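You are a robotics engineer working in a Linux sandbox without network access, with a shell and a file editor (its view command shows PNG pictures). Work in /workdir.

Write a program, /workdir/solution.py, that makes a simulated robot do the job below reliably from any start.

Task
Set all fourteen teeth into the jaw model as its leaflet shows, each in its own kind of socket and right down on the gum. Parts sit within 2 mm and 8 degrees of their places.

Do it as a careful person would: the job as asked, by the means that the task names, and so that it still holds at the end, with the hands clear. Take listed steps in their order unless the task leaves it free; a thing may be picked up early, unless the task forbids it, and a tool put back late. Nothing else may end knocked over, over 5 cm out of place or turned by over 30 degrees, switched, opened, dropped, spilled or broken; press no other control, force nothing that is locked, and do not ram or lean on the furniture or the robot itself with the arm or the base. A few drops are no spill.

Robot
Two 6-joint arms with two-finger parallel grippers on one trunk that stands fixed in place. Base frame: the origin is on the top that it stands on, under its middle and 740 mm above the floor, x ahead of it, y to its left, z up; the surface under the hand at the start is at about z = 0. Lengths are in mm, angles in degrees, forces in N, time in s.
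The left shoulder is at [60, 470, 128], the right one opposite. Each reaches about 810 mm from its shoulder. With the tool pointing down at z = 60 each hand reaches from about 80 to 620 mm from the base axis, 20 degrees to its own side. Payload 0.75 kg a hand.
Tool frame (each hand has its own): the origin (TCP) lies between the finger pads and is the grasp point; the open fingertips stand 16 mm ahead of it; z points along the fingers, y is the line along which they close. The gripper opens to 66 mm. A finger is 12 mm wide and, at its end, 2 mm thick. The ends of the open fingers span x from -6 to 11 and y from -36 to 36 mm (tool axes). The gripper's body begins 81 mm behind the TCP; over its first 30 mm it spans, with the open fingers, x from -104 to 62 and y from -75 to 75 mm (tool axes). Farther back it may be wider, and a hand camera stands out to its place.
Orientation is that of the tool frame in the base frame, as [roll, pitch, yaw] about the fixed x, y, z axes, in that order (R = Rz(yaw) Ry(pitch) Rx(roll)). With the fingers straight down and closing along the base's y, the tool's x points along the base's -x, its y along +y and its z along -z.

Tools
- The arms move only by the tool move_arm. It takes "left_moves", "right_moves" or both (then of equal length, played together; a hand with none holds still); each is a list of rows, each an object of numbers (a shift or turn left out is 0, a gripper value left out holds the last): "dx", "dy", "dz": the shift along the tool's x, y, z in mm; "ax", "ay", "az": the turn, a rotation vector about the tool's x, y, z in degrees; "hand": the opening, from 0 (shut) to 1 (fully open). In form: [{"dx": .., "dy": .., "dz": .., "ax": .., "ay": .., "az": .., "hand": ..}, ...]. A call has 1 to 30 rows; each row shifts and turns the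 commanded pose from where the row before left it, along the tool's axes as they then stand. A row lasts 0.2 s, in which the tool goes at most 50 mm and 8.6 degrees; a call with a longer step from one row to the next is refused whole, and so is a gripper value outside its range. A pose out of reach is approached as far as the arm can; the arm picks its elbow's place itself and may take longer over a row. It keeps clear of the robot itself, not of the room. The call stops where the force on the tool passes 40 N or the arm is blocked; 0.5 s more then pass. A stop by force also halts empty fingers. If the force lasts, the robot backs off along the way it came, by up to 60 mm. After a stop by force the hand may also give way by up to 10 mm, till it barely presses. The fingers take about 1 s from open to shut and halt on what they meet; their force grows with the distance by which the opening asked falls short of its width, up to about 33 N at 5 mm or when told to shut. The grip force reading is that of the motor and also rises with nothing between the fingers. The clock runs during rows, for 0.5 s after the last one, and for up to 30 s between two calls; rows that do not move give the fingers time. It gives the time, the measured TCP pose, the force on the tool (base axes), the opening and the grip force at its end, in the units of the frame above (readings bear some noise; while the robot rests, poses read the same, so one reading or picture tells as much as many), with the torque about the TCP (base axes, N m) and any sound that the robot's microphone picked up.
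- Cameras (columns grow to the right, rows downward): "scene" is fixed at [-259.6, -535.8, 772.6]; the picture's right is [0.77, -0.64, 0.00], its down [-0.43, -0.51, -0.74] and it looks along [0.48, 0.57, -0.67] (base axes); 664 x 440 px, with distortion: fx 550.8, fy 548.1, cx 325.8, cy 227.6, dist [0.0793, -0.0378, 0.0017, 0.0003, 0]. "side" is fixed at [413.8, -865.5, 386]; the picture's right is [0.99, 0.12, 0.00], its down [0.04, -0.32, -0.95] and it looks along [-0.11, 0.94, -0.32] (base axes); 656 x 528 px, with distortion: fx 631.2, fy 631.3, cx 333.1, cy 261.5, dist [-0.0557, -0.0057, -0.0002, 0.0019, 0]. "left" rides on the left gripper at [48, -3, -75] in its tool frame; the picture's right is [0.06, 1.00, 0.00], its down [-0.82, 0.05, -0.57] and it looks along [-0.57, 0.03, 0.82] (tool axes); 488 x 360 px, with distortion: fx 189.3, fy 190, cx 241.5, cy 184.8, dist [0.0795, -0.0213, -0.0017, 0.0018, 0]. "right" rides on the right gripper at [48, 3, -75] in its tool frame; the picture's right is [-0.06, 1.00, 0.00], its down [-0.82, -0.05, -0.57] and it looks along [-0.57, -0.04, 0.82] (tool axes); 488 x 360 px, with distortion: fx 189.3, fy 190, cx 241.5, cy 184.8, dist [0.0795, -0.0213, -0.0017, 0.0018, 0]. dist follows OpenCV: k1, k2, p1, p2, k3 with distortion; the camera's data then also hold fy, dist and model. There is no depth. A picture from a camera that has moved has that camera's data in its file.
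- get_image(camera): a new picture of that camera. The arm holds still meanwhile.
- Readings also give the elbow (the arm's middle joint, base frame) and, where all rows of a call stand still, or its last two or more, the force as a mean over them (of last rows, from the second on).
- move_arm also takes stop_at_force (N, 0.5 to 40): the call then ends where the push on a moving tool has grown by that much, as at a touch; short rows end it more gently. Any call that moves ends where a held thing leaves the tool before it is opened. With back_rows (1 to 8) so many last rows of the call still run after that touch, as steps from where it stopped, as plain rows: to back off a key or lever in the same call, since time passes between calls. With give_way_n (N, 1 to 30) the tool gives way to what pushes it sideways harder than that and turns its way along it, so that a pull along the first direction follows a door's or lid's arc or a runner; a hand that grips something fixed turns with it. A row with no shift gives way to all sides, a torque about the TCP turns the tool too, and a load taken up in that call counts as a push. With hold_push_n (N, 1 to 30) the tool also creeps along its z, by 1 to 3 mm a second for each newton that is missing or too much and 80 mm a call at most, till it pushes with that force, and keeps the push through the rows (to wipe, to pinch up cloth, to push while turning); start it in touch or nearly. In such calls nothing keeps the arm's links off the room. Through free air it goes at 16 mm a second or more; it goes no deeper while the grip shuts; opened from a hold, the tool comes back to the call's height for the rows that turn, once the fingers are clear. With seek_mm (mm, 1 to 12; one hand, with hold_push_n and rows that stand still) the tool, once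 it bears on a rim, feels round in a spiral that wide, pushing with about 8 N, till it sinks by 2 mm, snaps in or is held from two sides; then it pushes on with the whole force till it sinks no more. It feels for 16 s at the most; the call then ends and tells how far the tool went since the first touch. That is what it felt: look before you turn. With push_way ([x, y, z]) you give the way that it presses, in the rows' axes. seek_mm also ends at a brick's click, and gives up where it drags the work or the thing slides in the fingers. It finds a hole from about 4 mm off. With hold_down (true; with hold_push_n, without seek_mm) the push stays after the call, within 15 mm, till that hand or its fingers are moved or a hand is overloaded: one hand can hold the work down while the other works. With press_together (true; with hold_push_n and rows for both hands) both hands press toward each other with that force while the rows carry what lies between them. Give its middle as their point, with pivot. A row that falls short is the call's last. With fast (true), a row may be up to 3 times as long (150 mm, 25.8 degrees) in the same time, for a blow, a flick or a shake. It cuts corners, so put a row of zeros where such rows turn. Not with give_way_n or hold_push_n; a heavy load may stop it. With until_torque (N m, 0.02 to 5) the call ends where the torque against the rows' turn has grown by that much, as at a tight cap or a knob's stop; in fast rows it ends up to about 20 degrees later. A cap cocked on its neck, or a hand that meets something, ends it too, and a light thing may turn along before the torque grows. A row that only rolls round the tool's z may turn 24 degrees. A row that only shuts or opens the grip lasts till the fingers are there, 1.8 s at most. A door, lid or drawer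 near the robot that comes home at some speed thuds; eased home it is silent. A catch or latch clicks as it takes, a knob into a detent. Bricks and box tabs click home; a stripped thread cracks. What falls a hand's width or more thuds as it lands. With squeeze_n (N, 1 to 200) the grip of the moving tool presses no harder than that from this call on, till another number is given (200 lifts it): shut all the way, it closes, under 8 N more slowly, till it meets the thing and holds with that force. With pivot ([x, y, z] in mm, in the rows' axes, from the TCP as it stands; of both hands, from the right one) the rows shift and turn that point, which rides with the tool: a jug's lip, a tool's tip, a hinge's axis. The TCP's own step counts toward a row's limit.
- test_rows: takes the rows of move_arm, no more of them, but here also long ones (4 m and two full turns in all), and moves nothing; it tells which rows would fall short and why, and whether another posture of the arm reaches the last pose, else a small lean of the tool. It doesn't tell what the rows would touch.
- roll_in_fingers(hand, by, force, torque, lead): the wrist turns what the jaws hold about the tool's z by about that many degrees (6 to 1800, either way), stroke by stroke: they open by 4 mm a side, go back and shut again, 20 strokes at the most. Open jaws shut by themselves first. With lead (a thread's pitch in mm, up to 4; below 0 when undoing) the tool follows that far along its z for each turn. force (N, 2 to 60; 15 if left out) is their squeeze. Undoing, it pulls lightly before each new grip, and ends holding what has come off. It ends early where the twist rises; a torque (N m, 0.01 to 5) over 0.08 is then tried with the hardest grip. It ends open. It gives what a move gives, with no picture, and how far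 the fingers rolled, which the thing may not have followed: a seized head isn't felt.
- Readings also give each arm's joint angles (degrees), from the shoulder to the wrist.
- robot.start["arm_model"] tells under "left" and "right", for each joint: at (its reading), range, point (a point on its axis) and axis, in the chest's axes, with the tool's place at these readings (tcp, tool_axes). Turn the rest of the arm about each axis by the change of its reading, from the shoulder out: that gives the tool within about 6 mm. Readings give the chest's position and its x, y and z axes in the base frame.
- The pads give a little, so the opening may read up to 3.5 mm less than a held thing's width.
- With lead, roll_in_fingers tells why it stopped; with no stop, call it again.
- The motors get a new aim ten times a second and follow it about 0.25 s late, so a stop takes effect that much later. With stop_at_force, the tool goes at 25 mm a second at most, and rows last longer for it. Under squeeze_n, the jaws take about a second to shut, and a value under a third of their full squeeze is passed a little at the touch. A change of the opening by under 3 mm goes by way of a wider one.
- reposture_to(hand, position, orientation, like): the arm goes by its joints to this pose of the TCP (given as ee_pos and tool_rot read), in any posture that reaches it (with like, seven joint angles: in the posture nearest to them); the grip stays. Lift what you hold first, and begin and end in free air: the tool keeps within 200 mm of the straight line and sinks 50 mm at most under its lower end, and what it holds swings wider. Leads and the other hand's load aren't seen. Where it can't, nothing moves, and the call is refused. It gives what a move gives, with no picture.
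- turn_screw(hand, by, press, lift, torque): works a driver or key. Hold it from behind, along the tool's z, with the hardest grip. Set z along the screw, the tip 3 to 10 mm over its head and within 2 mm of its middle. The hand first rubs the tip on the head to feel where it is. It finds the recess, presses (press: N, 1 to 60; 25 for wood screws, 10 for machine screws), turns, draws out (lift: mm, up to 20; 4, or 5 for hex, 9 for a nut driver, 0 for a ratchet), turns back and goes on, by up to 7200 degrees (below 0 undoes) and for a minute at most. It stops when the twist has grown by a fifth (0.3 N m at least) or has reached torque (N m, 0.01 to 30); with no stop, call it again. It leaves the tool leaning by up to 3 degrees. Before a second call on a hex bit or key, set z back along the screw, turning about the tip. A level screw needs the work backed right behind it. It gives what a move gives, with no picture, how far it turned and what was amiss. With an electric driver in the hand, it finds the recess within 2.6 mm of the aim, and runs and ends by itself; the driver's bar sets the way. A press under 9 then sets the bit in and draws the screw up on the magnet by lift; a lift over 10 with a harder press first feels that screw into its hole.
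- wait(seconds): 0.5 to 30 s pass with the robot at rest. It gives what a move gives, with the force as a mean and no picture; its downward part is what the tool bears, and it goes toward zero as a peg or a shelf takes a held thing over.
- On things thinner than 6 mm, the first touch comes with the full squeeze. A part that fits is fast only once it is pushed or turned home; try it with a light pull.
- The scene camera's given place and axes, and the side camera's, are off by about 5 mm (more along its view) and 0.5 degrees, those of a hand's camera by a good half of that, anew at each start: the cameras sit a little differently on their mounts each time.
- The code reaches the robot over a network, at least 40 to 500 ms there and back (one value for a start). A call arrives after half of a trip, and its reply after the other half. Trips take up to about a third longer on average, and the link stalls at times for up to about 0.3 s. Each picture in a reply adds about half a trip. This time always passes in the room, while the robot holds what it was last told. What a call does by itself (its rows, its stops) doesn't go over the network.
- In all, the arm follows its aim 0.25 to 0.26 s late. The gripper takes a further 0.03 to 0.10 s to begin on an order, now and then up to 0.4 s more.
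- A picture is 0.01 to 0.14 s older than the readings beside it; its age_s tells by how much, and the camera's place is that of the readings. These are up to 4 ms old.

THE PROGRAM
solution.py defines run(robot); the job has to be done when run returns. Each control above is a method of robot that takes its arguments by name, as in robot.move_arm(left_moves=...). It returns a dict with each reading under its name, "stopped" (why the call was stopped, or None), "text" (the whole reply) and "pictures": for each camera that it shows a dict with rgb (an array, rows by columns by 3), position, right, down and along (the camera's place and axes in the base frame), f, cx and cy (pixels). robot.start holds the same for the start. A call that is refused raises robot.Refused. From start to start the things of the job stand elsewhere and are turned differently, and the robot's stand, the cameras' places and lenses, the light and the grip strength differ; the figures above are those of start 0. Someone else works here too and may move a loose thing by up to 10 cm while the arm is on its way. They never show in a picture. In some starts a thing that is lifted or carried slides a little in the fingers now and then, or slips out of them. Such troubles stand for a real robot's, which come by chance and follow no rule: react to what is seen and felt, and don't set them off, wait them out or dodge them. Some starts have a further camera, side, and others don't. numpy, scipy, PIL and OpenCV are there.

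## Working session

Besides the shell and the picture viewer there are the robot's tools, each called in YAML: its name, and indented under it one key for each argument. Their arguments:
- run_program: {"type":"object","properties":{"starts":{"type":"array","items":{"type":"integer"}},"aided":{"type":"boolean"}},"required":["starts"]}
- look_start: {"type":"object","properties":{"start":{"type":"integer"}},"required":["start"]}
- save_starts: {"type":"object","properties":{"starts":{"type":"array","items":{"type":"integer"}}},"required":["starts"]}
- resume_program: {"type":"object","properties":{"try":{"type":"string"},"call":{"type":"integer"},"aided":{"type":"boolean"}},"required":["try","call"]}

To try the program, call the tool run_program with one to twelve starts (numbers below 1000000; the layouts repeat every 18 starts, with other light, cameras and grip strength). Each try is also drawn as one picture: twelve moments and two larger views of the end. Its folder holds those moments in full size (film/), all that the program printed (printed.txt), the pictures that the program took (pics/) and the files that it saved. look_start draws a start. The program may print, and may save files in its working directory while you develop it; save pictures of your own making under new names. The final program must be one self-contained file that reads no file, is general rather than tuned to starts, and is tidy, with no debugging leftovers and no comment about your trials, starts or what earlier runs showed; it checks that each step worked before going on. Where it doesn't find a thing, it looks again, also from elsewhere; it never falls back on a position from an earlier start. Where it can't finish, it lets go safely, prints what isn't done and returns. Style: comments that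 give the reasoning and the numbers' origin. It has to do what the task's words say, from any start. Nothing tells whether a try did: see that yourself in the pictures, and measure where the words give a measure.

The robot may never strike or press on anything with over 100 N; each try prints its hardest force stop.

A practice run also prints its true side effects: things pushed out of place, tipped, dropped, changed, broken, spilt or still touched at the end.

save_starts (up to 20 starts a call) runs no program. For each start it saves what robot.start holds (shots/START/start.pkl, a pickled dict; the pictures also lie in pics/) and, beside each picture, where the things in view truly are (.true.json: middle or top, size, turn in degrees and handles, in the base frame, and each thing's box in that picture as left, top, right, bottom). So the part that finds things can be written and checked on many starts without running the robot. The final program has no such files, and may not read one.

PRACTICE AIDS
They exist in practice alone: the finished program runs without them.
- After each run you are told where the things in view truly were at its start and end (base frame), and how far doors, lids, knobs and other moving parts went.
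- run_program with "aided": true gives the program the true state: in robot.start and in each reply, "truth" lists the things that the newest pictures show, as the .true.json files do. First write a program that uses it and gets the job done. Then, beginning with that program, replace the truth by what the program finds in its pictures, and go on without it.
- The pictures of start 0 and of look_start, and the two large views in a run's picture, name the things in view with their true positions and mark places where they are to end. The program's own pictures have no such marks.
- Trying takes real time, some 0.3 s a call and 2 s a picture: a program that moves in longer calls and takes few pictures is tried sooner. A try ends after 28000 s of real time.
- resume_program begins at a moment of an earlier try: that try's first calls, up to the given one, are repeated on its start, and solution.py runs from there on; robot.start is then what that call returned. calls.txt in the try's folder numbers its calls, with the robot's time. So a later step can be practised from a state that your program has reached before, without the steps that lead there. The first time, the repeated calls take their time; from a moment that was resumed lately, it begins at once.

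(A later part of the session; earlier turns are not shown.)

```bash
cd /workdir; wc -l src/*.py; cat src/a_head.py src/b_picture.py src/c_shapes.py
```

```text
  141 src/a_head.py
  149 src/b_picture.py
  223 src/c_shapes.py
  279 src/d_find.py
  132 src/e_arm.py
   30 src/f_calib.py
  188 src/g_room.py
  130 src/h_plan.py
   58 src/i_load.py
  458 src/j_job.py
 1788 total
"""Set the fourteen teeth into the jaw model, in the order of its leaflet.

The readings of the arms are millimetres and degrees off, so everything that
has to fit is measured with the hand cameras, by laying the outlines of known
shapes (jaw, teeth, fingers) over the edges in a picture.

Lengths are in mm and angles in degrees. A pose is a 4 x 4 matrix; unless
said otherwise it is given in the base frame, whose z = 0 is the table.
"""
import copy
import functools
import itertools

import cv2
import numpy as np
from scipy.interpolate import CubicSpline, PchipInterpolator
from scipy.optimize import least_squares
from scipy.spatial import ConvexHull, cKDTree
from scipy.spatial.transform import Rotation


class Trouble(Exception):
    """A step did not work; the caller looks again and tries anew."""


# ---------------------------------------------------------------- geometry

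def pose(shift=(0, 0, 0), turn=(0, 0, 0)):
    """The pose with this origin, turned by this rotation vector."""
    result = np.eye(4)
    result[:3, :3] = cv2.Rodrigues(np.radians(np.array(turn, float)))[0]
    result[:3, 3] = shift
    return result


def on_table(x, y, yaw=0, z=0):
    return pose((x, y, z), (0, 0, yaw))


def inverse(frame):
    result = np.eye(4)
    result[:3, :3] = frame[:3, :3].T
    result[:3, 3] = -frame[:3, 3] @ frame[:3, :3]
    return result


def carry(frame, points):
    """Points given in a frame's own axes, as seen from outside."""
    return np.asarray(points, float) @ frame[:3, :3].T + frame[:3, 3]


def shifted(frame, by):
    return pose(by) @ frame


def offset(start, end):
    """Shift and rotation vector from one pose to another, in the first one's axes."""
    step = inverse(start) @ end
    return np.r_[step[:3, 3], np.degrees(cv2.Rodrigues(step[:3, :3])[0].ravel())]


def unit(vectors):
    return vectors / (np.linalg.norm(vectors, axis=-1, keepdims=True) + 1e-12)


def grid(*axes):
    """All combinations of the given coordinates, one point to a row."""
    return np.stack(np.meshgrid(*axes, indexing="ij"), -1).reshape(-1, len(axes)).astype(float)


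def inside_outline(corners, points):
    """Which points lie, seen from above, within the corners' convex hull."""
    edges = ConvexHull(corners[:, :2]).equations
    return (points[..., :2] @ edges[:, :2].T + edges[:, 2]).max(-1) < 0


def tool_pose(place, yaw=0, tilt=0, roll=0):
    """Fingers down, then turned about the vertical, the tool's y and its x.

    A positive tilt raises the camera's side of the hand."""
    return (pose(place, (0, 0, yaw)) @ pose(turn=(0, 180 + tilt, 0))
            @ pose(turn=(roll, 0, 0)))


# -------------------------------------------------------------- kinematics

# Link lengths and joint ranges are those of the robot's arm model, less some
# room for the joints' zero errors. For fine work the ranges are narrower: near
# a stretched elbow or a straight wrist a small step of the tool is a large one
# of the joints, and their friction spoils it.
SHOULDER = {"left": np.array([60, 470, 128.0]), "right": np.array([60, -470, 128.0])}
UPPER_ARM, FOREARM, WRIST_TO_TCP = np.hypot(300, 60), 300.0, 199.7
ELBOW_BEND = np.degrees(np.arctan2(60, 300))
TRAVEL_RANGE = np.array([[-160, -98, 24, -125, 12, -169], [160, 66, 170, 125, 121, 169]])
WORK_RANGE = np.array([[-150, -95, 36, -110, 18, -164], [150, 63, 165, 110, 118, 164]])


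def about_z(angle):
    c, s = np.cos(np.radians(angle)), np.sin(np.radians(angle))
    return np.array([[c, -s, 0], [s, c, 0], [0, 0, 1]])


def about_y(angle):
    c, s = np.cos(np.radians(angle)), np.sin(np.radians(angle))
    return np.array([[c, 0, s], [0, 1, 0], [-s, 0, c]])


def elbow_at(side, joints):
    return SHOULDER[side] + UPPER_ARM * about_z(joints[0]) @ about_y(joints[1] + ELBOW_BEND)[:, 2]


def forward(side, joints):
    """The tool's pose at these six joint angles."""
    forearm = about_z(joints[0]) @ about_y(joints[1] + joints[2])
    tool = np.eye(4)
    tool[:3, :3] = forearm @ about_z(joints[3]) @ about_y(joints[4]) @ about_z(joints[5])
    tool[:3, 3] = elbow_at(side, joints) + FOREARM * forearm[:, 2] + WRIST_TO_TCP * tool[:3, 2]
    return tool


def solve_joints(side, tool):
    """The elbow-up joint angles for a tool pose; a stretched arm if it is too far."""
    wrist = tool[:3, 3] - WRIST_TO_TCP * tool[:3, 2] - SHOULDER[side]
    span = np.linalg.norm(wrist)
    squares = UPPER_ARM ** 2 - FOREARM ** 2
    cosines = [wrist[2] / span, (span ** 2 + squares) / (2 * UPPER_ARM * span),
               (span ** 2 - squares) / (2 * FOREARM * span)]
    slope, at_shoulder, at_wrist = np.degrees(np.arccos(np.clip(cosines, -1, 1)))
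    waist = np.degrees(np.arctan2(wrist[1], wrist[0]))
    shoulder = slope - at_shoulder - ELBOW_BEND
    hand = (about_z(waist) @ about_y(slope + at_wrist)).T @ tool[:3, :3]
    hand_angles = np.degrees([np.arctan2(hand[1, 2], hand[0, 2]),
                              np.arccos(np.clip(hand[2, 2], -1, 1)),
                              np.arctan2(hand[2, 1], -hand[2, 0])])
    return np.r_[waist, shoulder, slope + at_wrist - shoulder, hand_angles]


def within(limits, joints):
    return bool(np.all(joints >= limits[0]) and np.all(joints <= limits[1]))


# ---------------------------------------------------------------- pictures

def stated_camera(data):
    axes = np.array([data["right"], data["down"], data["along"]]).T
    camera = pose(data["position"])
    camera[:3, :3] = Rotation.from_matrix(axes).as_matrix()
    return camera


class Picture:
    """An image, its camera's pose and a mask of the pixels that nothing hides."""

    def __init__(self, data, camera):
        self.rgb = data["rgb"].astype(np.float32)
        self.camera = camera
        self.focal = np.array([data["f"], data["fy"]])
        self.centre = np.array([data["cx"], data["cy"]])
        self.distortion = np.array(data["dist"], float)
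        self.unmask()

    def unmask(self):
        self.clear = np.zeros(self.rgb.shape[:2], np.uint8)
        self.clear[3:-3, 3:-3] = 1

    def copy(self):
        """The same picture with a mask of its own."""
        twin = copy.copy(self)
        twin.clear = self.clear.copy()
        return twin

    @property
    def eye(self):
        return self.camera[:3, 3]

    def project(self, points):
        """Pixels of points in the base frame (OpenCV's lens model)."""
        local = (points - self.eye) @ self.camera[:3, :3]
        depth = np.maximum(local[..., 2], 1.0)
        x, y = local[..., 0] / depth, local[..., 1] / depth
        k1, k2, p1, p2 = self.distortion[:4]
        # The polynomial folds back outside the picture, so it is held there.
        r2 = np.minimum(x * x + y * y, 3.0)
        radial = 1 + k1 * r2 + k2 * r2 * r2
        xc, yc = np.clip(x, -2, 2), np.clip(y, -2, 2)
        bent = np.stack([x * radial + 2 * p1 * xc * yc + p2 * (r2 + 2 * xc * xc),
                         y * radial + 2 * p2 * xc * yc + p1 * (r2 + 2 * yc * yc)], -1)
        return bent * self.focal + self.centre

    def at_height(self, pixels, height):
        """Where the rays of these pixels meet a level plane."""
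        matrix = np.eye(3)
        matrix[[0, 1], [0, 1]], matrix[:2, 2] = self.focal, self.centre
        flat = cv2.undistortPoints(np.array(pixels, float).reshape(-1, 1, 2),
                                   matrix, self.distortion)[:, 0]
        rays = np.c_[flat, np.ones(len(flat))] @ self.camera[:3, :3].T
        return self.eye + rays * ((height - self.eye[2]) / np.minimum(rays[:, 2:], -1e-3))

    def shows(self, pixels):
        column = np.clip(pixels[..., 0].round(), 0, self.clear.shape[1] - 1).astype(int)
        row = np.clip(pixels[..., 1].round(), 0, self.clear.shape[0] - 1).astype(int)
        return self.clear[row, column] > 0

    def hide(self, points, margin=3):
        """Mask out the convex thing with these corner points."""
        pixels = np.clip(self.project(points), -3000, 3000).round().astype(np.int32)
        hull = cv2.convexHull(pixels)
        cv2.fillConvexPoly(self.clear, hull, 0)
        cv2.polylines(self.clear, [hull], True, 0, 2 * margin + 1)


def sample(image, pixels):
    """Interpolated values at a two-dimensional array of pixels."""
    pixels = pixels.astype(np.float32)
    return cv2.remap(image, pixels[..., 0], pixels[..., 1], cv2.INTER_LINEAR,
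                     borderMode=cv2.BORDER_REPLICATE)


def normals_along(picture, frame, points, tangents, outward):
    """Unit normals, in the picture, of edges that run along the tangents."""
    pixels = picture.project(carry(frame, points))
    along = picture.project(carry(frame, points + 0.1 * tangents)) - pixels
    out = picture.project(carry(frame, points + 0.1 * outward)) - pixels
    normals = unit(along[:, ::-1] * [1, -1])
    return normals * np.sign(np.sum(normals * out, 1, keepdims=True))


def find_edges(picture, pixels, normals, contrast, reach):
    """How far along each normal the best edge lies, and how strong it is.

    contrast turns colour steps (points x places x RGB) into strengths."""
    steps = np.arange(-reach - 1.5, reach + 1.51, 0.5)
    line = pixels[:, None] + steps[:, None] * normals[:, None]
    aside = (normals[:, ::-1] * [1, -1])[:, None]
    profile = sum(sample(picture.rgb, line + k * aside) for k in (-1, 0, 1)) / 3
    strength = contrast((profile[:, 3:-1] + profile[:, 4:]
                         - profile[:, 1:-3] - profile[:, :-4]) / 2)
    steps = steps[2:-2]
    # Of two like edges the nearer one is taken; a parabola gives the fraction.
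    best = np.argmax(strength * np.exp(-0.5 * (steps / reach) ** 2), 1).clip(1, len(steps) - 2)
    rows = np.arange(len(pixels))
    before, peak, after = (strength[rows, best + k] for k in (-1, 0, 1))
    fraction = 0.5 * (before - after) / np.minimum(before - 2 * peak + after, -1e-6)
    return steps[best] + 0.5 * fraction.clip(-1, 1), np.maximum(peak, 0)


class Fit:
    """The pose of a shape whose outline has been laid over a picture's edges.

    spread is how far the guess may be off (one sigma): along and about the
    axes of the pivot frame. reaches are the search widths in pixels, round by
    round. share tells which part of the outline ended on an edge, count how
    many points that is, and doubt the spread that is left."""

    PIXEL_NOISE = 0.5    # twice the scatter of one point, as neighbours err alike

    def __init__(self, picture, shape, guess, spread, reaches, pivot=None):
        pivot = pose(guess[:3, 3]) if pivot is None else pivot
        local = inverse(pivot) @ guess
        prior = np.diag(1 / np.square(np.array(spread, float)))
        change, information = np.zeros(6), prior
        self.pose, self.share, self.count = guess, 0.0, 0
        for reach in reaches:
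            points, normals, contrast = shape.outline(picture, self.pose)
            if len(points) < 8:
                break
            pixels = picture.project(carry(self.pose, points))
            found, strength = find_edges(picture, pixels, normals, contrast, reach)

            def gap(trial):
                moved = carry(pivot @ pose(trial[:3], trial[3:]) @ local, points)
                return found - np.sum((picture.project(moved) - pixels) * normals, 1)

            slopes = np.array([found - gap(change + 0.01 * e) for e in np.eye(6)]).T / 0.01
            trust = np.clip(strength / shape.CLEAR_EDGE, 0, 1) ** 2
            noise = max(self.PIXEL_NOISE, reach / 4)
            rest = found
            for _ in range(3):      # reweighted least squares with Cauchy weights
                weights = trust / (noise ** 2 + rest ** 2)
                information = slopes.T @ (slopes * weights[:, None]) + prior
                change = change + np.linalg.solve(
                    information, slopes.T @ (weights * rest) - prior @ change)
                rest = gap(change)
            self.pose = pivot @ pose(change[:3], change[3:]) @ local
            hits = np.clip(2 * strength / shape.CLEAR_EDGE, 0, 1) * np.exp(-0.5 * (rest / 0.8) ** 2)
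            self.share, self.count = hits.mean(), hits.sum()
        self.change = change
        self.doubt = np.sqrt(np.diag(np.linalg.inv(information)))


# ------------------------------------------------------------------ shapes
# All measures below were taken from close pictures of the parts themselves.

class Fingers:
    """The two finger wedges in the tool frame, at one opening."""

    CLEAR_EDGE = 20
    TIP = 16.0          # the fingertips stand this far ahead of the TCP
    MIDDLE = 2.5        # and their middle this far toward the camera
    # One finger, y counted from its gripping face: the edges that the camera
    # sees (far inner edge, end, near outer edge) and the knuckle behind them.
    EDGES = np.array([[[-1.5, 0.1, 16], [-18.1, 4.7, -30]],
                      [[8.4, 0.1, 16], [-1.5, 0.1, 16]],
                      [[8.4, 1.8, 16], [13.6, 13.2, -10]]])
    WEDGE = np.array([[-1.5, 0, 16], [8.4, 0, 16], [8.4, 2, 16], [13.6, 13.2, -10],
                      [-18, 4.7, -30], [21, 29, -45], [-27, 5, -55], [27, 5, -55]])
    KNUCKLE = np.array([[31, 4, -50], [31, 25, -50], [31, 60, -50], [-27, 5, -55],
                        [10, 60, -75], [10, 5, -75]])

    def __init__(self, opening):
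        self.opening = opening

    def both(self, points):
        one = points + [0, self.opening / 2, 0]
        return one, one * [1, -1, 1]

    def outline(self, picture, tool):
        parts = [np.linspace(0.08, 0.9, 14), [0.3, 0.5, 0.7], np.linspace(0.1, 0.9, 14)]
        points = np.vstack([a + np.outer(f, b - a) for (a, b), f in zip(self.EDGES, parts)])
        tangents = np.vstack([[b - a] * len(f) for (a, b), f in zip(self.EDGES, parts)])
        outward = points - [2.5, 6, -5]
        mirror = np.array([1, -1, 1])
        points = np.vstack(self.both(points))
        normals = normals_along(picture, tool, points, unit(np.vstack([tangents, tangents * mirror])),
                                unit(np.vstack([outward, outward * mirror])))
        return points, normals, lambda step: step.mean(2)      # black on anything

    def hide_in(self, picture, tool):
        for part in self.both(self.WEDGE) + self.both(self.KNUCKLE):
            picture.hide(carry(tool, part))


class ToothShape:
    """A kind of tooth: origin under the root, z up, x along the row of teeth.

    The root is a box. The crown is a stack of rounded rectangles
    (superellipses), and a half turn about z leaves the tooth as it was."""

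    CLEAR_EDGE = 14
    sunk = -1       # the outline below this height is left out
    KNOTS = [0, 0.12, 0.28, 0.45, 0.62, 0.78, 0.9, 1]     # parts of the crown's height

    def __init__(self, name, root, height, along, across, squareness, grip_height, tint, rests):
        self.name, self.root, self.height = name, np.array(root), height
        self.tint, self.rests = np.array(tint), rests
        levels = np.interp(np.arange(15) / 2, np.arange(8), self.KNOTS)
        angles = np.radians(np.arange(4.5, 360, 9))
        ring = np.c_[np.cos(angles), np.sin(angles)]
        ring /= np.sum(np.abs(ring) ** squareness, 1, keepdims=True) ** (1 / squareness)
        widths = PchipInterpolator(self.KNOTS, np.c_[along, across])(levels)
        self.crown = np.vstack([np.c_[ring * w, np.full(len(ring), z)] for w, z in
                                zip(widths, root[2] + levels * (height - root[2]))])
        self.box = grid([-root[0], root[0]], [-root[1], root[1]], [0, root[2]])
        self.points = np.vstack([self.crown, self.box])
        self.belly = np.array([0, 0, grip_height])
        self.solid = np.vstack([self.crown.reshape(15, -1, 3)[::2, ::2].reshape(-1, 3), self.box])

    def in_gum(self):
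        """The same shape without the part that a socket hides."""
        shape = copy.copy(self)
        shape.sunk = JAW.DEPTH + 3
        return shape

    def resting(self, yaw, tilt, side):
        """The tooth on the table with its belly over the origin, tipped toward its x or y."""
        frame = on_table(0, 0, yaw) @ pose(turn=(0, tilt, 0)) @ on_table(0, 0, side) @ pose(-self.belly)
        return shifted(frame, (0, 0, -carry(frame, self.solid)[:, 2].min()))

    def width(self, held):
        """The tooth's width between the fingers, given its pose in the tool frame."""
        return np.ptp(carry(held, self.points)[:, 1])

    def outline(self, picture, frame):
        """The hulls of crown and root, each without what the other one covers."""
        hulls = []
        for points in (self.crown, self.box):
            pixels = picture.project(carry(frame, points)).clip(-500, 1000)
            order = cv2.convexHull(pixels.astype(np.float32), returnPoints=False)[:, 0]
            sides = np.roll(pixels[order], -1, 0) - pixels[order]
            hulls.append((points[order], pixels[order], sides, unit(sides[:, ::-1] * [1, -1])))
        all_points, all_normals = [], []
        for (points, pixels, sides, normals), other in zip(hulls, hulls[::-1]):
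            ends = np.r_[0, np.cumsum(np.linalg.norm(sides, axis=1))]
            places = np.interp(np.arange(0.7, ends[-1], 1.5), ends, np.arange(len(ends)))
            side, part = places.astype(int), (places % 1)[:, None]
            spots = pixels[side] + part * sides[side]
            outside = np.sum((spots[:, None] - other[1]) * other[3], 2).max(1) > 1.2
            spatial = points[side] + part * (np.roll(points, -1, 0) - points)[side]
            keep = outside & picture.shows(spots) & (spatial[:, 2] >= self.sunk)
            all_points.append(spatial[keep])
            all_normals.append(normals[side][keep])
        return np.vstack(all_points), np.vstack(all_normals), self.contrast

    @staticmethod
    def contrast(step):
        """Any change of colour counts, hue more than brightness: shadows have no hue."""
        mixed = step @ np.array([[1 / 3, 2, 0.75], [1 / 3, -2, 0.75], [1 / 3, 0, -1.5]], np.float32)
        return np.linalg.norm(mixed, axis=-1)


# root: half sizes and height; along, across: half widths of the crown at KNOTS;
# grip_height: the crown's belly, where its sides are parallel;
# tint: log(red / green) and log(blue / green), less those of the table;
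# rests: the tilts at which it can lie, and whether tipped toward its x (0) or y (90).
MOLAR = ToothShape("molar", (10.75, 7.7, 15.5), 37.8,
                   (12.8, 14.2, 15.1, 15.2, 15.3, 14.9, 12.9, 10.5),
                   (11.6, 13.3, 14.6, 14.7, 14.6, 13.7, 11.8, 9.5), 3.2, 26, (-0.21, -0.24),
                   ((72, 90), (90, 90), (79, 0), (90, 0), (180, 0)))
PREMOLAR = ToothShape("premolar", (5.65, 8.15, 17.0), 40.0,
                      (8.7, 9.5, 9.85, 10.1, 10.05, 9.1, 5.7, 1.7),
                      (10.9, 11.5, 11.6, 11.7, 11.4, 10.0, 8.1, 6.7), 2.37, 26, (-0.2, 0.11),
                      ((80, 0), (86, 90)))
CANINE = ToothShape("canine", (5.05, 7.0, 17.0), 47.0,
                    (8.1, 8.8, 9.25, 9.7, 9.4, 6.5, 4.0, 1.6),
                    (9.8, 10.4, 10.4, 9.5, 7.2, 4.8, 3.0, 1.5), 2.32, 25, (0.12, -0.73),
                    ((82, 0), (88, 90)))
INCISOR = ToothShape("incisor", (3.6, 5.7, 16.2), 43.3,
                     (6.0, 6.9, 7.25, 7.6, 7.9, 8.15, 8.15, 7.6),
                     (7.8, 8.5, 8.5, 8.15, 5.9, 4.0, 2.5, 1.25), 2.9, 25, (0.025, -0.12),
                     ((85, 0), (91, 90)))
KINDS = (MOLAR, PREMOLAR, CANINE, INCISOR)      # the leaflet's steps 2 to 5


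class JawShape:
    """The jaw model: origin on the table under its middle, y toward the molars."""

    CLEAR_EDGE = 20
    TOP, PLATE = 37.0, 16.3     # heights of the gum and of the black plate under it
    DEPTH = 16.0                # by which a tooth sinks until its crown is on the gum
    filled = ()                 # numbers of the sockets that hold a tooth
    CORNERS = np.array([(side * x, y, 16.3) for x, y in ((104, 88), (104, -24), (44, -92))
                        for side in (1, -1)])     # of the plate
    # The sockets of one side from front to back, as the leaflet fills them:
    # kind, x, y and the direction of the row there.
    SOCKETS = ((INCISOR, 8.84, -65.02, 10.7), (INCISOR, 25.46, -58.81, 29.7),
               (CANINE, 40.72, -46.86, 45.4), (PREMOLAR, 53.83, -29.99, 58.1),
               (PREMOLAR, 63.68, -10.51, 68.0), (MOLAR, 71.61, 15.11, 77.5),
               (MOLAR, 75.85, 46.69, 87.7))
    # At each socket and at the gum's end: the way from the front, and the
    # gum's half width toward the tongue and toward the cheek.
    WAY = (9.0, 27.9, 48.5, 71.2, 94.4, 121.3, 153.3, 173.9)
    INNER = (13.98, 14.71, 15.51, 16.75, 18.01, 19.15, 19.16, 18.58)
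    OUTER = (13.74, 14.44, 15.30, 16.47, 17.76, 18.85, 18.82, 19.90)
    END, END_TURN, FILLET, FLARE = 20.6, 4.6, 2.6, 1.95

    def __init__(self):
        self.sockets = [(kind, on_table(side * x, y, side * yaw, self.TOP))
                        for kind, x, y, yaw in self.SOCKETS for side in (1, -1)]
        # Rims: three points on each side of a socket, half-way down its chamfer.
        rims = []
        for kind, socket in self.sockets:
            for axis, sign, part in itertools.product((0, 1), (1, -1), (-0.5, 0, 0.5)):
                out, along = sign * np.eye(3)[axis], np.eye(3)[1 - axis]
                point = (out + part * along) * (kind.root + 0.1) - [0, 0, 0.5]
                rims.append([carry(socket, point), socket[:3, :3] @ along, socket[:3, :3] @ out])
        self.rims = np.array(rims)
        # Walls: cuts across the gum, from its rounded top edge down to the plate.
        last = self.sockets[-2][1] @ on_table(0, 0, self.END_TURN)
        row = np.array([s[1:3] for s in self.SOCKETS] + [carry(last, (self.END, 0, 0))[:2]])
        way = np.r_[-np.array(self.WAY[::-1]), self.WAY]
        curve = CubicSpline(way, np.c_[np.vstack([row[::-1] * [-1, 1], row]), 0 * way])
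        stations = np.linspace(-170, 170, 111)
        self.ridge, tangents = curve(stations) + [0, 0, self.TOP], unit(curve(stations, 1))
        bend = np.radians([90, 67, 45, 22, 0])
        wider = np.r_[self.FILLET * (np.cos(bend) - 1), self.FLARE]
        lower = np.outer(np.r_[self.FILLET * (1 - np.sin(bend)), self.TOP - self.PLATE], [0, 0, 1])
        cuts, axes = [], []
        for sign, widths in ((-1, self.INNER), (1, self.OUTER)):
            half = CubicSpline(way, widths[::-1] + widths)(stations)
            for centre, along, width in zip(self.ridge, tangents, half):
                out = sign * np.array([along[1], -along[0], 0])
                cuts.append(centre + np.outer(width + wider, out) - lower)
                axes.append([along, out])
        for mirror, across in itertools.product(([1, 1, 1], [-1, 1, 1]), np.linspace(-12, 12, 7)):
            corner = carry(last, (self.END, across, 0))
            cuts.append((corner - lower * (np.arange(6) == 5)[:, None]) * mirror)
            axes.append([last[:3, 1] * mirror, last[:3, 0] * mirror])
        self.cuts, self.cut_axes = np.array(cuts), np.array(axes)
        floor = grid(np.linspace(-103, 103, 27), np.linspace(-91, 87, 23), [self.PLATE])
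        self.solid = np.vstack([floor[inside_outline(self.CORNERS, floor)], self.ridge,
                                self.cuts[::2, 2], self.cuts[::2, 4] - [0, 0, 8]])

    def holding(self, filled):
        shape = copy.copy(self)
        shape.filled = filled
        return shape

    def seat(self, frame, number):
        """The pose of a tooth that is right down in this socket."""
        return frame @ self.sockets[number][1] @ pose((0, 0, -self.DEPTH))

    def hide_teeth(self, picture, frame, numbers):
        for number in numbers:
            picture.hide(carry(self.seat(frame, number), self.sockets[number][0].solid[:-8]), 2)

    def outline(self, picture, frame):
        """The gum's silhouette (pink against the rest) and the sockets' dark rims."""
        picture = picture.copy()
        self.hide_teeth(picture, frame, self.filled)
        tangents, outward = self.cut_axes[:, 0], self.cut_axes[:, 1]
        normals = normals_along(picture, frame, self.cuts[:, 2], tangents, outward)
        outermost = np.sum(picture.project(carry(frame, self.cuts)) * normals[:, None], 2).argmax(1)
        points = np.vstack([self.cuts[np.arange(len(self.cuts)), outermost], self.rims[:, 0]])
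        normals = normals_along(picture, frame, points, np.vstack([tangents, self.rims[:, 1]]),
                                np.vstack([outward, self.rims[:, 2]]))
        colours = np.array([[-1, 1, 0]] * len(self.cuts) + [[0.6, 0, 0]] * len(self.rims))
        keep = picture.shows(picture.project(carry(frame, points)))
        return points[keep], normals[keep], lambda step: np.sum(step * colours[keep, None], 2)


JAW = JawShape()
```

```bash
cd /workdir; cat src/d_find.py
```

```text
# ----------------------------------------------------------- finding things

def best_placement(views, height, inside, outside, centre, span, yaws, cell=2.0):
    """Slide and turn a flat pattern over a level plane; returns score and pose.

    A view is a picture with an image that is high where it looks like the
    thing. The pattern's inside points should find that, its outside points not."""
    radius = int(np.linalg.norm(np.vstack([inside, outside])[:, :2], axis=1).max() / cell) + 1
    size = radius + int(span / cell)
    axis = np.arange(-size, size + 1) * cell
    plane = grid(axis + centre[0], axis + centre[1], [height]).reshape(len(axis), -1, 3)
    total, weight = 0, 1e-3
    for picture, evidence in views:
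        pixels = picture.project(plane)
        steepness = unit(picture.eye - plane)[..., 2] ** 4 * picture.shows(pixels)
        total, weight = total + steepness * sample(evidence.astype(np.float32), pixels), weight + steepness
    plan = (total / weight).astype(np.float32)
    best = (-np.inf, None)
    for yaw in yaws:
        kernel = np.zeros((2 * radius + 1, 2 * radius + 1), np.float32)
        for points, sign in ((inside, 1), (outside, -1)):
            cells = (carry(on_table(0, 0, yaw), points)[:, :2] / cell).round().astype(int) + radius
            np.add.at(kernel, tuple(cells.T), sign / len(points))
        scores = cv2.matchTemplate(plan, kernel, cv2.TM_CCORR)
        i, j = np.unravel_index(scores.argmax(), scores.shape)
        if scores[i, j] > best[0]:
            best = (scores[i, j], on_table(centre[0] + axis[i + radius], centre[1] + axis[j + radius], yaw))
    return best


def yaw_of(frame):
    return np.degrees(np.arctan2(frame[1, 0], frame[0, 0]))


def pinkness(picture):
    """1 on the gum: red well over green, without the lack of blue of yellow things."""
    red, green, blue = picture.rgb.transpose(2, 0, 1)
    share = (red - green - np.maximum(green - blue, 0)) / (red + green + 20)
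    return np.clip((share - 0.06) / 0.08, 0, 1)


def search_jaw(picture, centre, span, yaws):
    sides = JAW.cuts[:2 * len(JAW.ridge), 0]
    outward = JAW.cut_axes[:, 1]
    return best_placement([(picture, pinkness(picture) - 0.3)], JAW.TOP, sides - 2 * outward[:len(sides)],
                          JAW.cuts[:, 4] + 11 * outward, centre, span, yaws)


def find_jaw(picture, guess, span, turn, filled=()):
    """The jaw's fit, sought so far round a guess, or None if it is not there.

    The arch looks much the same after a small turn, so the fit sets out from several."""
    _, rough = search_jaw(picture, guess[:2, 3], span, yaw_of(guess) + np.arange(-turn, turn + 1, 3))
    fits = [Fit(picture, JAW.holding(filled), start, (8, 8, 8, 4, 4, 4), (14, 14, 10, 8, 5, 3, 2, 2),
                pivot=shifted(start, (0, 0, JAW.TOP)))
            for start in (rough @ on_table(0, 0, yaw) for yaw in (0, -6, 6, -12, 12))]
    best = max(fits, key=lambda fit: fit.share)
    return best if best.share > 0.7 and best.count > 60 else None


def find_seated(picture, jaw, number, filled):
    """How far the tooth in a socket stands above its seat.

    Returns infinity if the socket shows no tooth, and None if it is hidden."""
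    def distance(socket):
        return np.linalg.norm(JAW.seat(jaw, socket)[:3, 3] - picture.eye)

    picture, seat = picture.copy(), JAW.seat(jaw, number)
    JAW.hide_teeth(picture, jaw, [n for n in filled if n != number and distance(n) < distance(number) + 3])
    shape = JAW.sockets[number][0].in_gum()
    if len(shape.outline(picture, seat)[0]) < 25:
        return None
    for height in (0, 4, 8, 12):
        fit = Fit(picture, shape, shifted(seat, (0, 0, height)), (0.4, 0.4, 2, 0.6, 0.6, 1), (3, 2, 2))
        if fit.share > (0.85 if height else 0.75) and fit.count > 18:
            return offset(seat, fit.pose)[2]
    return np.inf


def tints(picture):
    """log(red / green), log(blue / green) and log(green), each less the table's.

    That takes out the camera's colour cast. The table is what most of the
    picture shows, apart from the gum."""
    logs = np.log(cv2.GaussianBlur(picture.rgb, (0, 0), 0.8) + 8)
    values = logs - logs[..., 1:2] * [1, 0, 1]
    values = values[..., [0, 2, 1]].astype(np.float32)
    pixels = grid(np.arange(0, values.shape[1], 6), np.arange(0, values.shape[0], 6)).astype(int)
    places = picture.at_height(pixels, 0)
    some = values[pixels[:, 1], pixels[:, 0]]
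    table = picture.shows(pixels) & np.all(np.abs(places[:, :2] - [260, 0]) < [230, 420], 1) & (some[:, 0] < 0.2)
    return values - np.median(some[table] if table.sum() > 50 else some, 0)


def find_leaflet(pictures):
    """The middle of its foot: a white margin with the grey table in front."""
    along = np.linspace(-Room.LEAFLET, Room.LEAFLET, 60)
    ends = grid([5, 10], [-Room.LEAFLET - 15, Room.LEAFLET + 15], [0])
    views = [(p, np.clip(tints(p) @ [0, -2, 1], -0.1, 0.4)) for p in pictures]
    return best_placement(views, 0, grid([3, 6, 9], along, [0]),
                          np.vstack([grid([-3, -9], along, [0]), ends]), (500, 0), 220, np.arange(-24, 25, 2), 3)[1]


def find_racks(pictures, jaw):
    """Two racks, by their seven dark holes: their grey is much like the table's."""
    def holes_in(picture):
        brightness = tints(picture)[..., 2]
        return np.clip(cv2.morphologyEx(brightness, cv2.MORPH_BLACKHAT, np.ones((31, 31))), 0, 0.5)

    holes = np.vstack([grid([-75, -25, 25, 75], [25], [0]), grid([-75, -25, 25], [-25], [0])])
    inside = (holes[:, None] + grid([-3, 0, 3], [-2, 2], [0])).reshape(-1, 3)
    outside = (holes[:, None] + grid([-18, 18], [-18, 0, 18], [0])).reshape(-1, 3)
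    views = [(picture.copy(), holes_in(picture)) for picture in pictures]
    racks, taken = [], carry(jaw, np.vstack([JAW.CORNERS, JAW.ridge]))
    for _ in range(2):
        for picture, _ in views:
            picture.hide(taken)
        _, rack = best_placement(views, Room.RACK[2], inside, outside, (300, 0), 380, np.arange(0, 360, 4), 3)
        racks.append(rack)
        taken = carry(rack, grid([-1, 1], [-1, 1], [1]) * Room.RACK)
    return racks


class Tooth:
    """A loose tooth, or one reading of how it rests.

    wobble is how far its tilt may be off, oddity how unusual it is to rest
    so, and quality (0 to 1) how well the pose fitted the picture from eye."""

    def __init__(self, kind, frame, wobble=1, oddity=0):
        self.kind, self.pose, self.wobble, self.oddity = kind, frame, wobble, oddity
        self.quality, self.eye = 0.7, self.place + [0, 0, 150]
        self.rivals = []        # the next best readings of the same picture
        self.failures = 0       # attempts to pick it up

    def fitted(self, picture, spread, turn, reaches, shift=(0, 0, 0)):
        """This reading, adjusted to a picture in which it may be off by so much."""
        fit = Fit(picture, self.kind, shifted(self.pose, shift), (spread, spread, 1.5, self.wobble, self.wobble, turn),
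                  reaches, pivot=pose(self.place + shift))
        tooth = copy.copy(self)
        tooth.pose, tooth.eye = fit.pose, picture.eye
        tooth.quality = fit.share * min(1, 0.5 + fit.count / 40)
        return tooth

    @property
    def place(self):
        return carry(self.pose, self.kind.belly)

    @property
    def upright(self):
        return self.pose[2, 2] > np.cos(np.radians(12))

    @property
    def trust(self):
        """A near view counts for more than a far one."""
        return self.quality - np.linalg.norm(self.eye - self.place) / 2000

    def may_be(self, other):
        """Whether two sightings can be of one tooth: each is least sure along its ray."""
        def off_ray(seen, place):
            return np.linalg.norm(np.cross(unit(seen.place - seen.eye), place - seen.eye))

        return (self.kind is other.kind and np.linalg.norm(self.place - other.place) < 40
                and min(off_ray(self, other.place), off_ray(other, self.place)) < 15)

    def agrees_with(self, other):
        turns = [np.linalg.norm(offset(self.pose, other.pose @ on_table(0, 0, yaw))[3:]) for yaw in (0, 180)]
        return min(turns) < 18 and np.linalg.norm(self.place - other.place) < 9


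def colour_masks(picture):
    """For each kind, the pixels of its hue that have at least half its tint."""
    values = tints(picture)
    masks = {}
    for kind in KINDS:
        hue = unit(kind.tint)
        along, aside = values[..., :2] @ hue, values[..., :2] @ [hue[1], -hue[0]]
        strength = along / np.linalg.norm(kind.tint)
        if kind is INCISOR:
            # Ivory is pale, and paler where it is bright; a canine's blurred rim looks like it.
            strength += values[..., 2] + 0.1
            strength[cv2.dilate(masks[CANINE], np.ones((7, 7))) > 0] = 0
        masks[kind] = ((strength > 0.45) & (np.abs(aside) < 0.04 + 0.25 * along)).astype(np.uint8)
    return {kind: cv2.morphologyEx(mask * picture.clear, cv2.MORPH_OPEN, np.ones((3, 3)))
            for kind, mask in masks.items()}


def silhouette(picture, kind, frame, corner, size):
    """The tooth's shape in a cut-out of the picture."""
    pixels = ((picture.project(carry(frame, kind.solid)) - corner).clip(-500, 1000) * 8).astype(np.int32)
    canvas = np.zeros(size, np.uint8)
    for part in (pixels[:-8], pixels[-8:]):
        cv2.fillConvexPoly(canvas, cv2.convexHull(part), 1, shift=3)
    return canvas


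def ways_to_rest(kind):
    """Upright; lying; propped up against something, which is the least likely."""
    def turned(step, tilt, side, wobble, oddity):
        return [Tooth(kind, kind.resting(yaw, tilt, side), wobble, oddity)
                for yaw in range(0, 360 if tilt % 180 else 180, step)]

    return (turned(20, 0, 0, 1, 0),
            [tooth for tilt, side in kind.rests for tooth in turned(20, tilt, side, 2.5, 1 + tilt // 180)],
            [tooth for tilt, side in grid([25, 55, 110], [0, 90]) for tooth in turned(30, tilt, side, 9, 3)])


RESTING = {kind: ways_to_rest(kind) for kind in KINDS}


def identify(picture, kind, blob, room):
    """The pose that best explains a patch of a tooth's colour.

    Every way to rest, on every surface there, is first judged by its overlap
    with the patch; the most promising ones are then fitted to the edges."""
    left, top, width, height = cv2.boundingRect(blob)
    corner = np.maximum(np.array([left, top]) - 15, 0)
    window = np.s_[corner[1]:top + height + 15, corner[0]:left + width + 15]
    patch, clear = blob[window], picture.clear[window]
    centre = np.argwhere(patch).mean(0)[::-1] + corner
    ray = picture.at_height(centre, 0)[0] - picture.eye
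    levels = [level for level in room.LEVELS if level in room.levels_near(picture.at_height(centre, level + 15)[0])]

    def overlap(tooth):
        shape = silhouette(picture, kind, tooth.pose, corner, patch.shape) & clear
        return np.count_nonzero(shape & patch) / np.count_nonzero(shape | patch)

    def on_ray(tooth, level):
        middle = carry(tooth.pose, kind.belly - [0, 0, 3])
        there = picture.eye + ray * (level + middle[2] - picture.eye[2]) / ray[2]
        return Tooth(kind, shifted(tooth.pose, there - middle), tooth.wobble, tooth.oddity + (level > 0))

    found = []
    for ways, count in zip(RESTING[kind], (4, 12, 6)):
        guesses = sorted((on_ray(way, level) for way in ways for level in levels), key=overlap, reverse=True)
        for guess in guesses[:count]:
            if overlap(guess) > 0.35:
                tooth = guess.fitted(picture, 5, 10, (5, 4, 3, 2, 2))
                # In doubt the plainer explanation wins, and from afar there is more doubt.
                tooth.quality = (tooth.quality + overlap(tooth)) / 2 - tooth.oddity * np.linalg.norm(ray) / 6000
                found.append(tooth)
        if any(tooth.quality > 0.92 for tooth in found):
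            break
    found.sort(key=lambda tooth: -tooth.quality)
    if found:
        found[0].rivals = found[1:8]
    return found[0] if found else None


def best_reading(readings, pictures):
    """The reading of a tooth that fits all pictures best, its score and its lead over unlike ones."""
    scored = []
    for reading in readings:
        fits = [reading.fitted(picture, 2.5, 4, (5, 4, 3, 2, 2)) for picture in pictures]
        scored.append((np.mean([fit.quality for fit in fits]) - 0.025 * reading.oddity,
                       max(fits, key=lambda fit: fit.quality)))
    score, best = max(scored, key=lambda entry: entry[0])
    return best, score, score - max((other for other, tooth in scored if not best.agrees_with(tooth)), default=0)


def find_teeth(picture, room, near=None, span=1000):
    """The loose teeth in a picture, or those within span of a point."""
    room.hide_leaflet(picture)
    room.hide_seated(picture)
    teeth = []
    for kind, mask in colour_masks(picture).items():
        count, labels, stats, centres = cv2.connectedComponentsWithStats(mask)
        for label in range(1, count):
            place = picture.at_height(centres[label], 20)[0]
            ray = picture.eye - place
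            # A tooth shows 200 to 1100 square mm; pixels off the lens's axis cover less.
            depth = -ray @ picture.camera[:3, 2]
            area = stats[label, cv2.CC_STAT_AREA] * (depth / picture.focal[0]) ** 2 * depth / np.linalg.norm(ray)
            if (60 < area < 2500 and unit(ray)[2] > 0.5 and room.on_table(place)
                    and (near is None or np.linalg.norm((place - near)[:2]) < span)):
                teeth.append(identify(picture, kind, (labels == label).astype(np.uint8), room))
    return [tooth for tooth in teeth if tooth and tooth.quality > 0.6]
```

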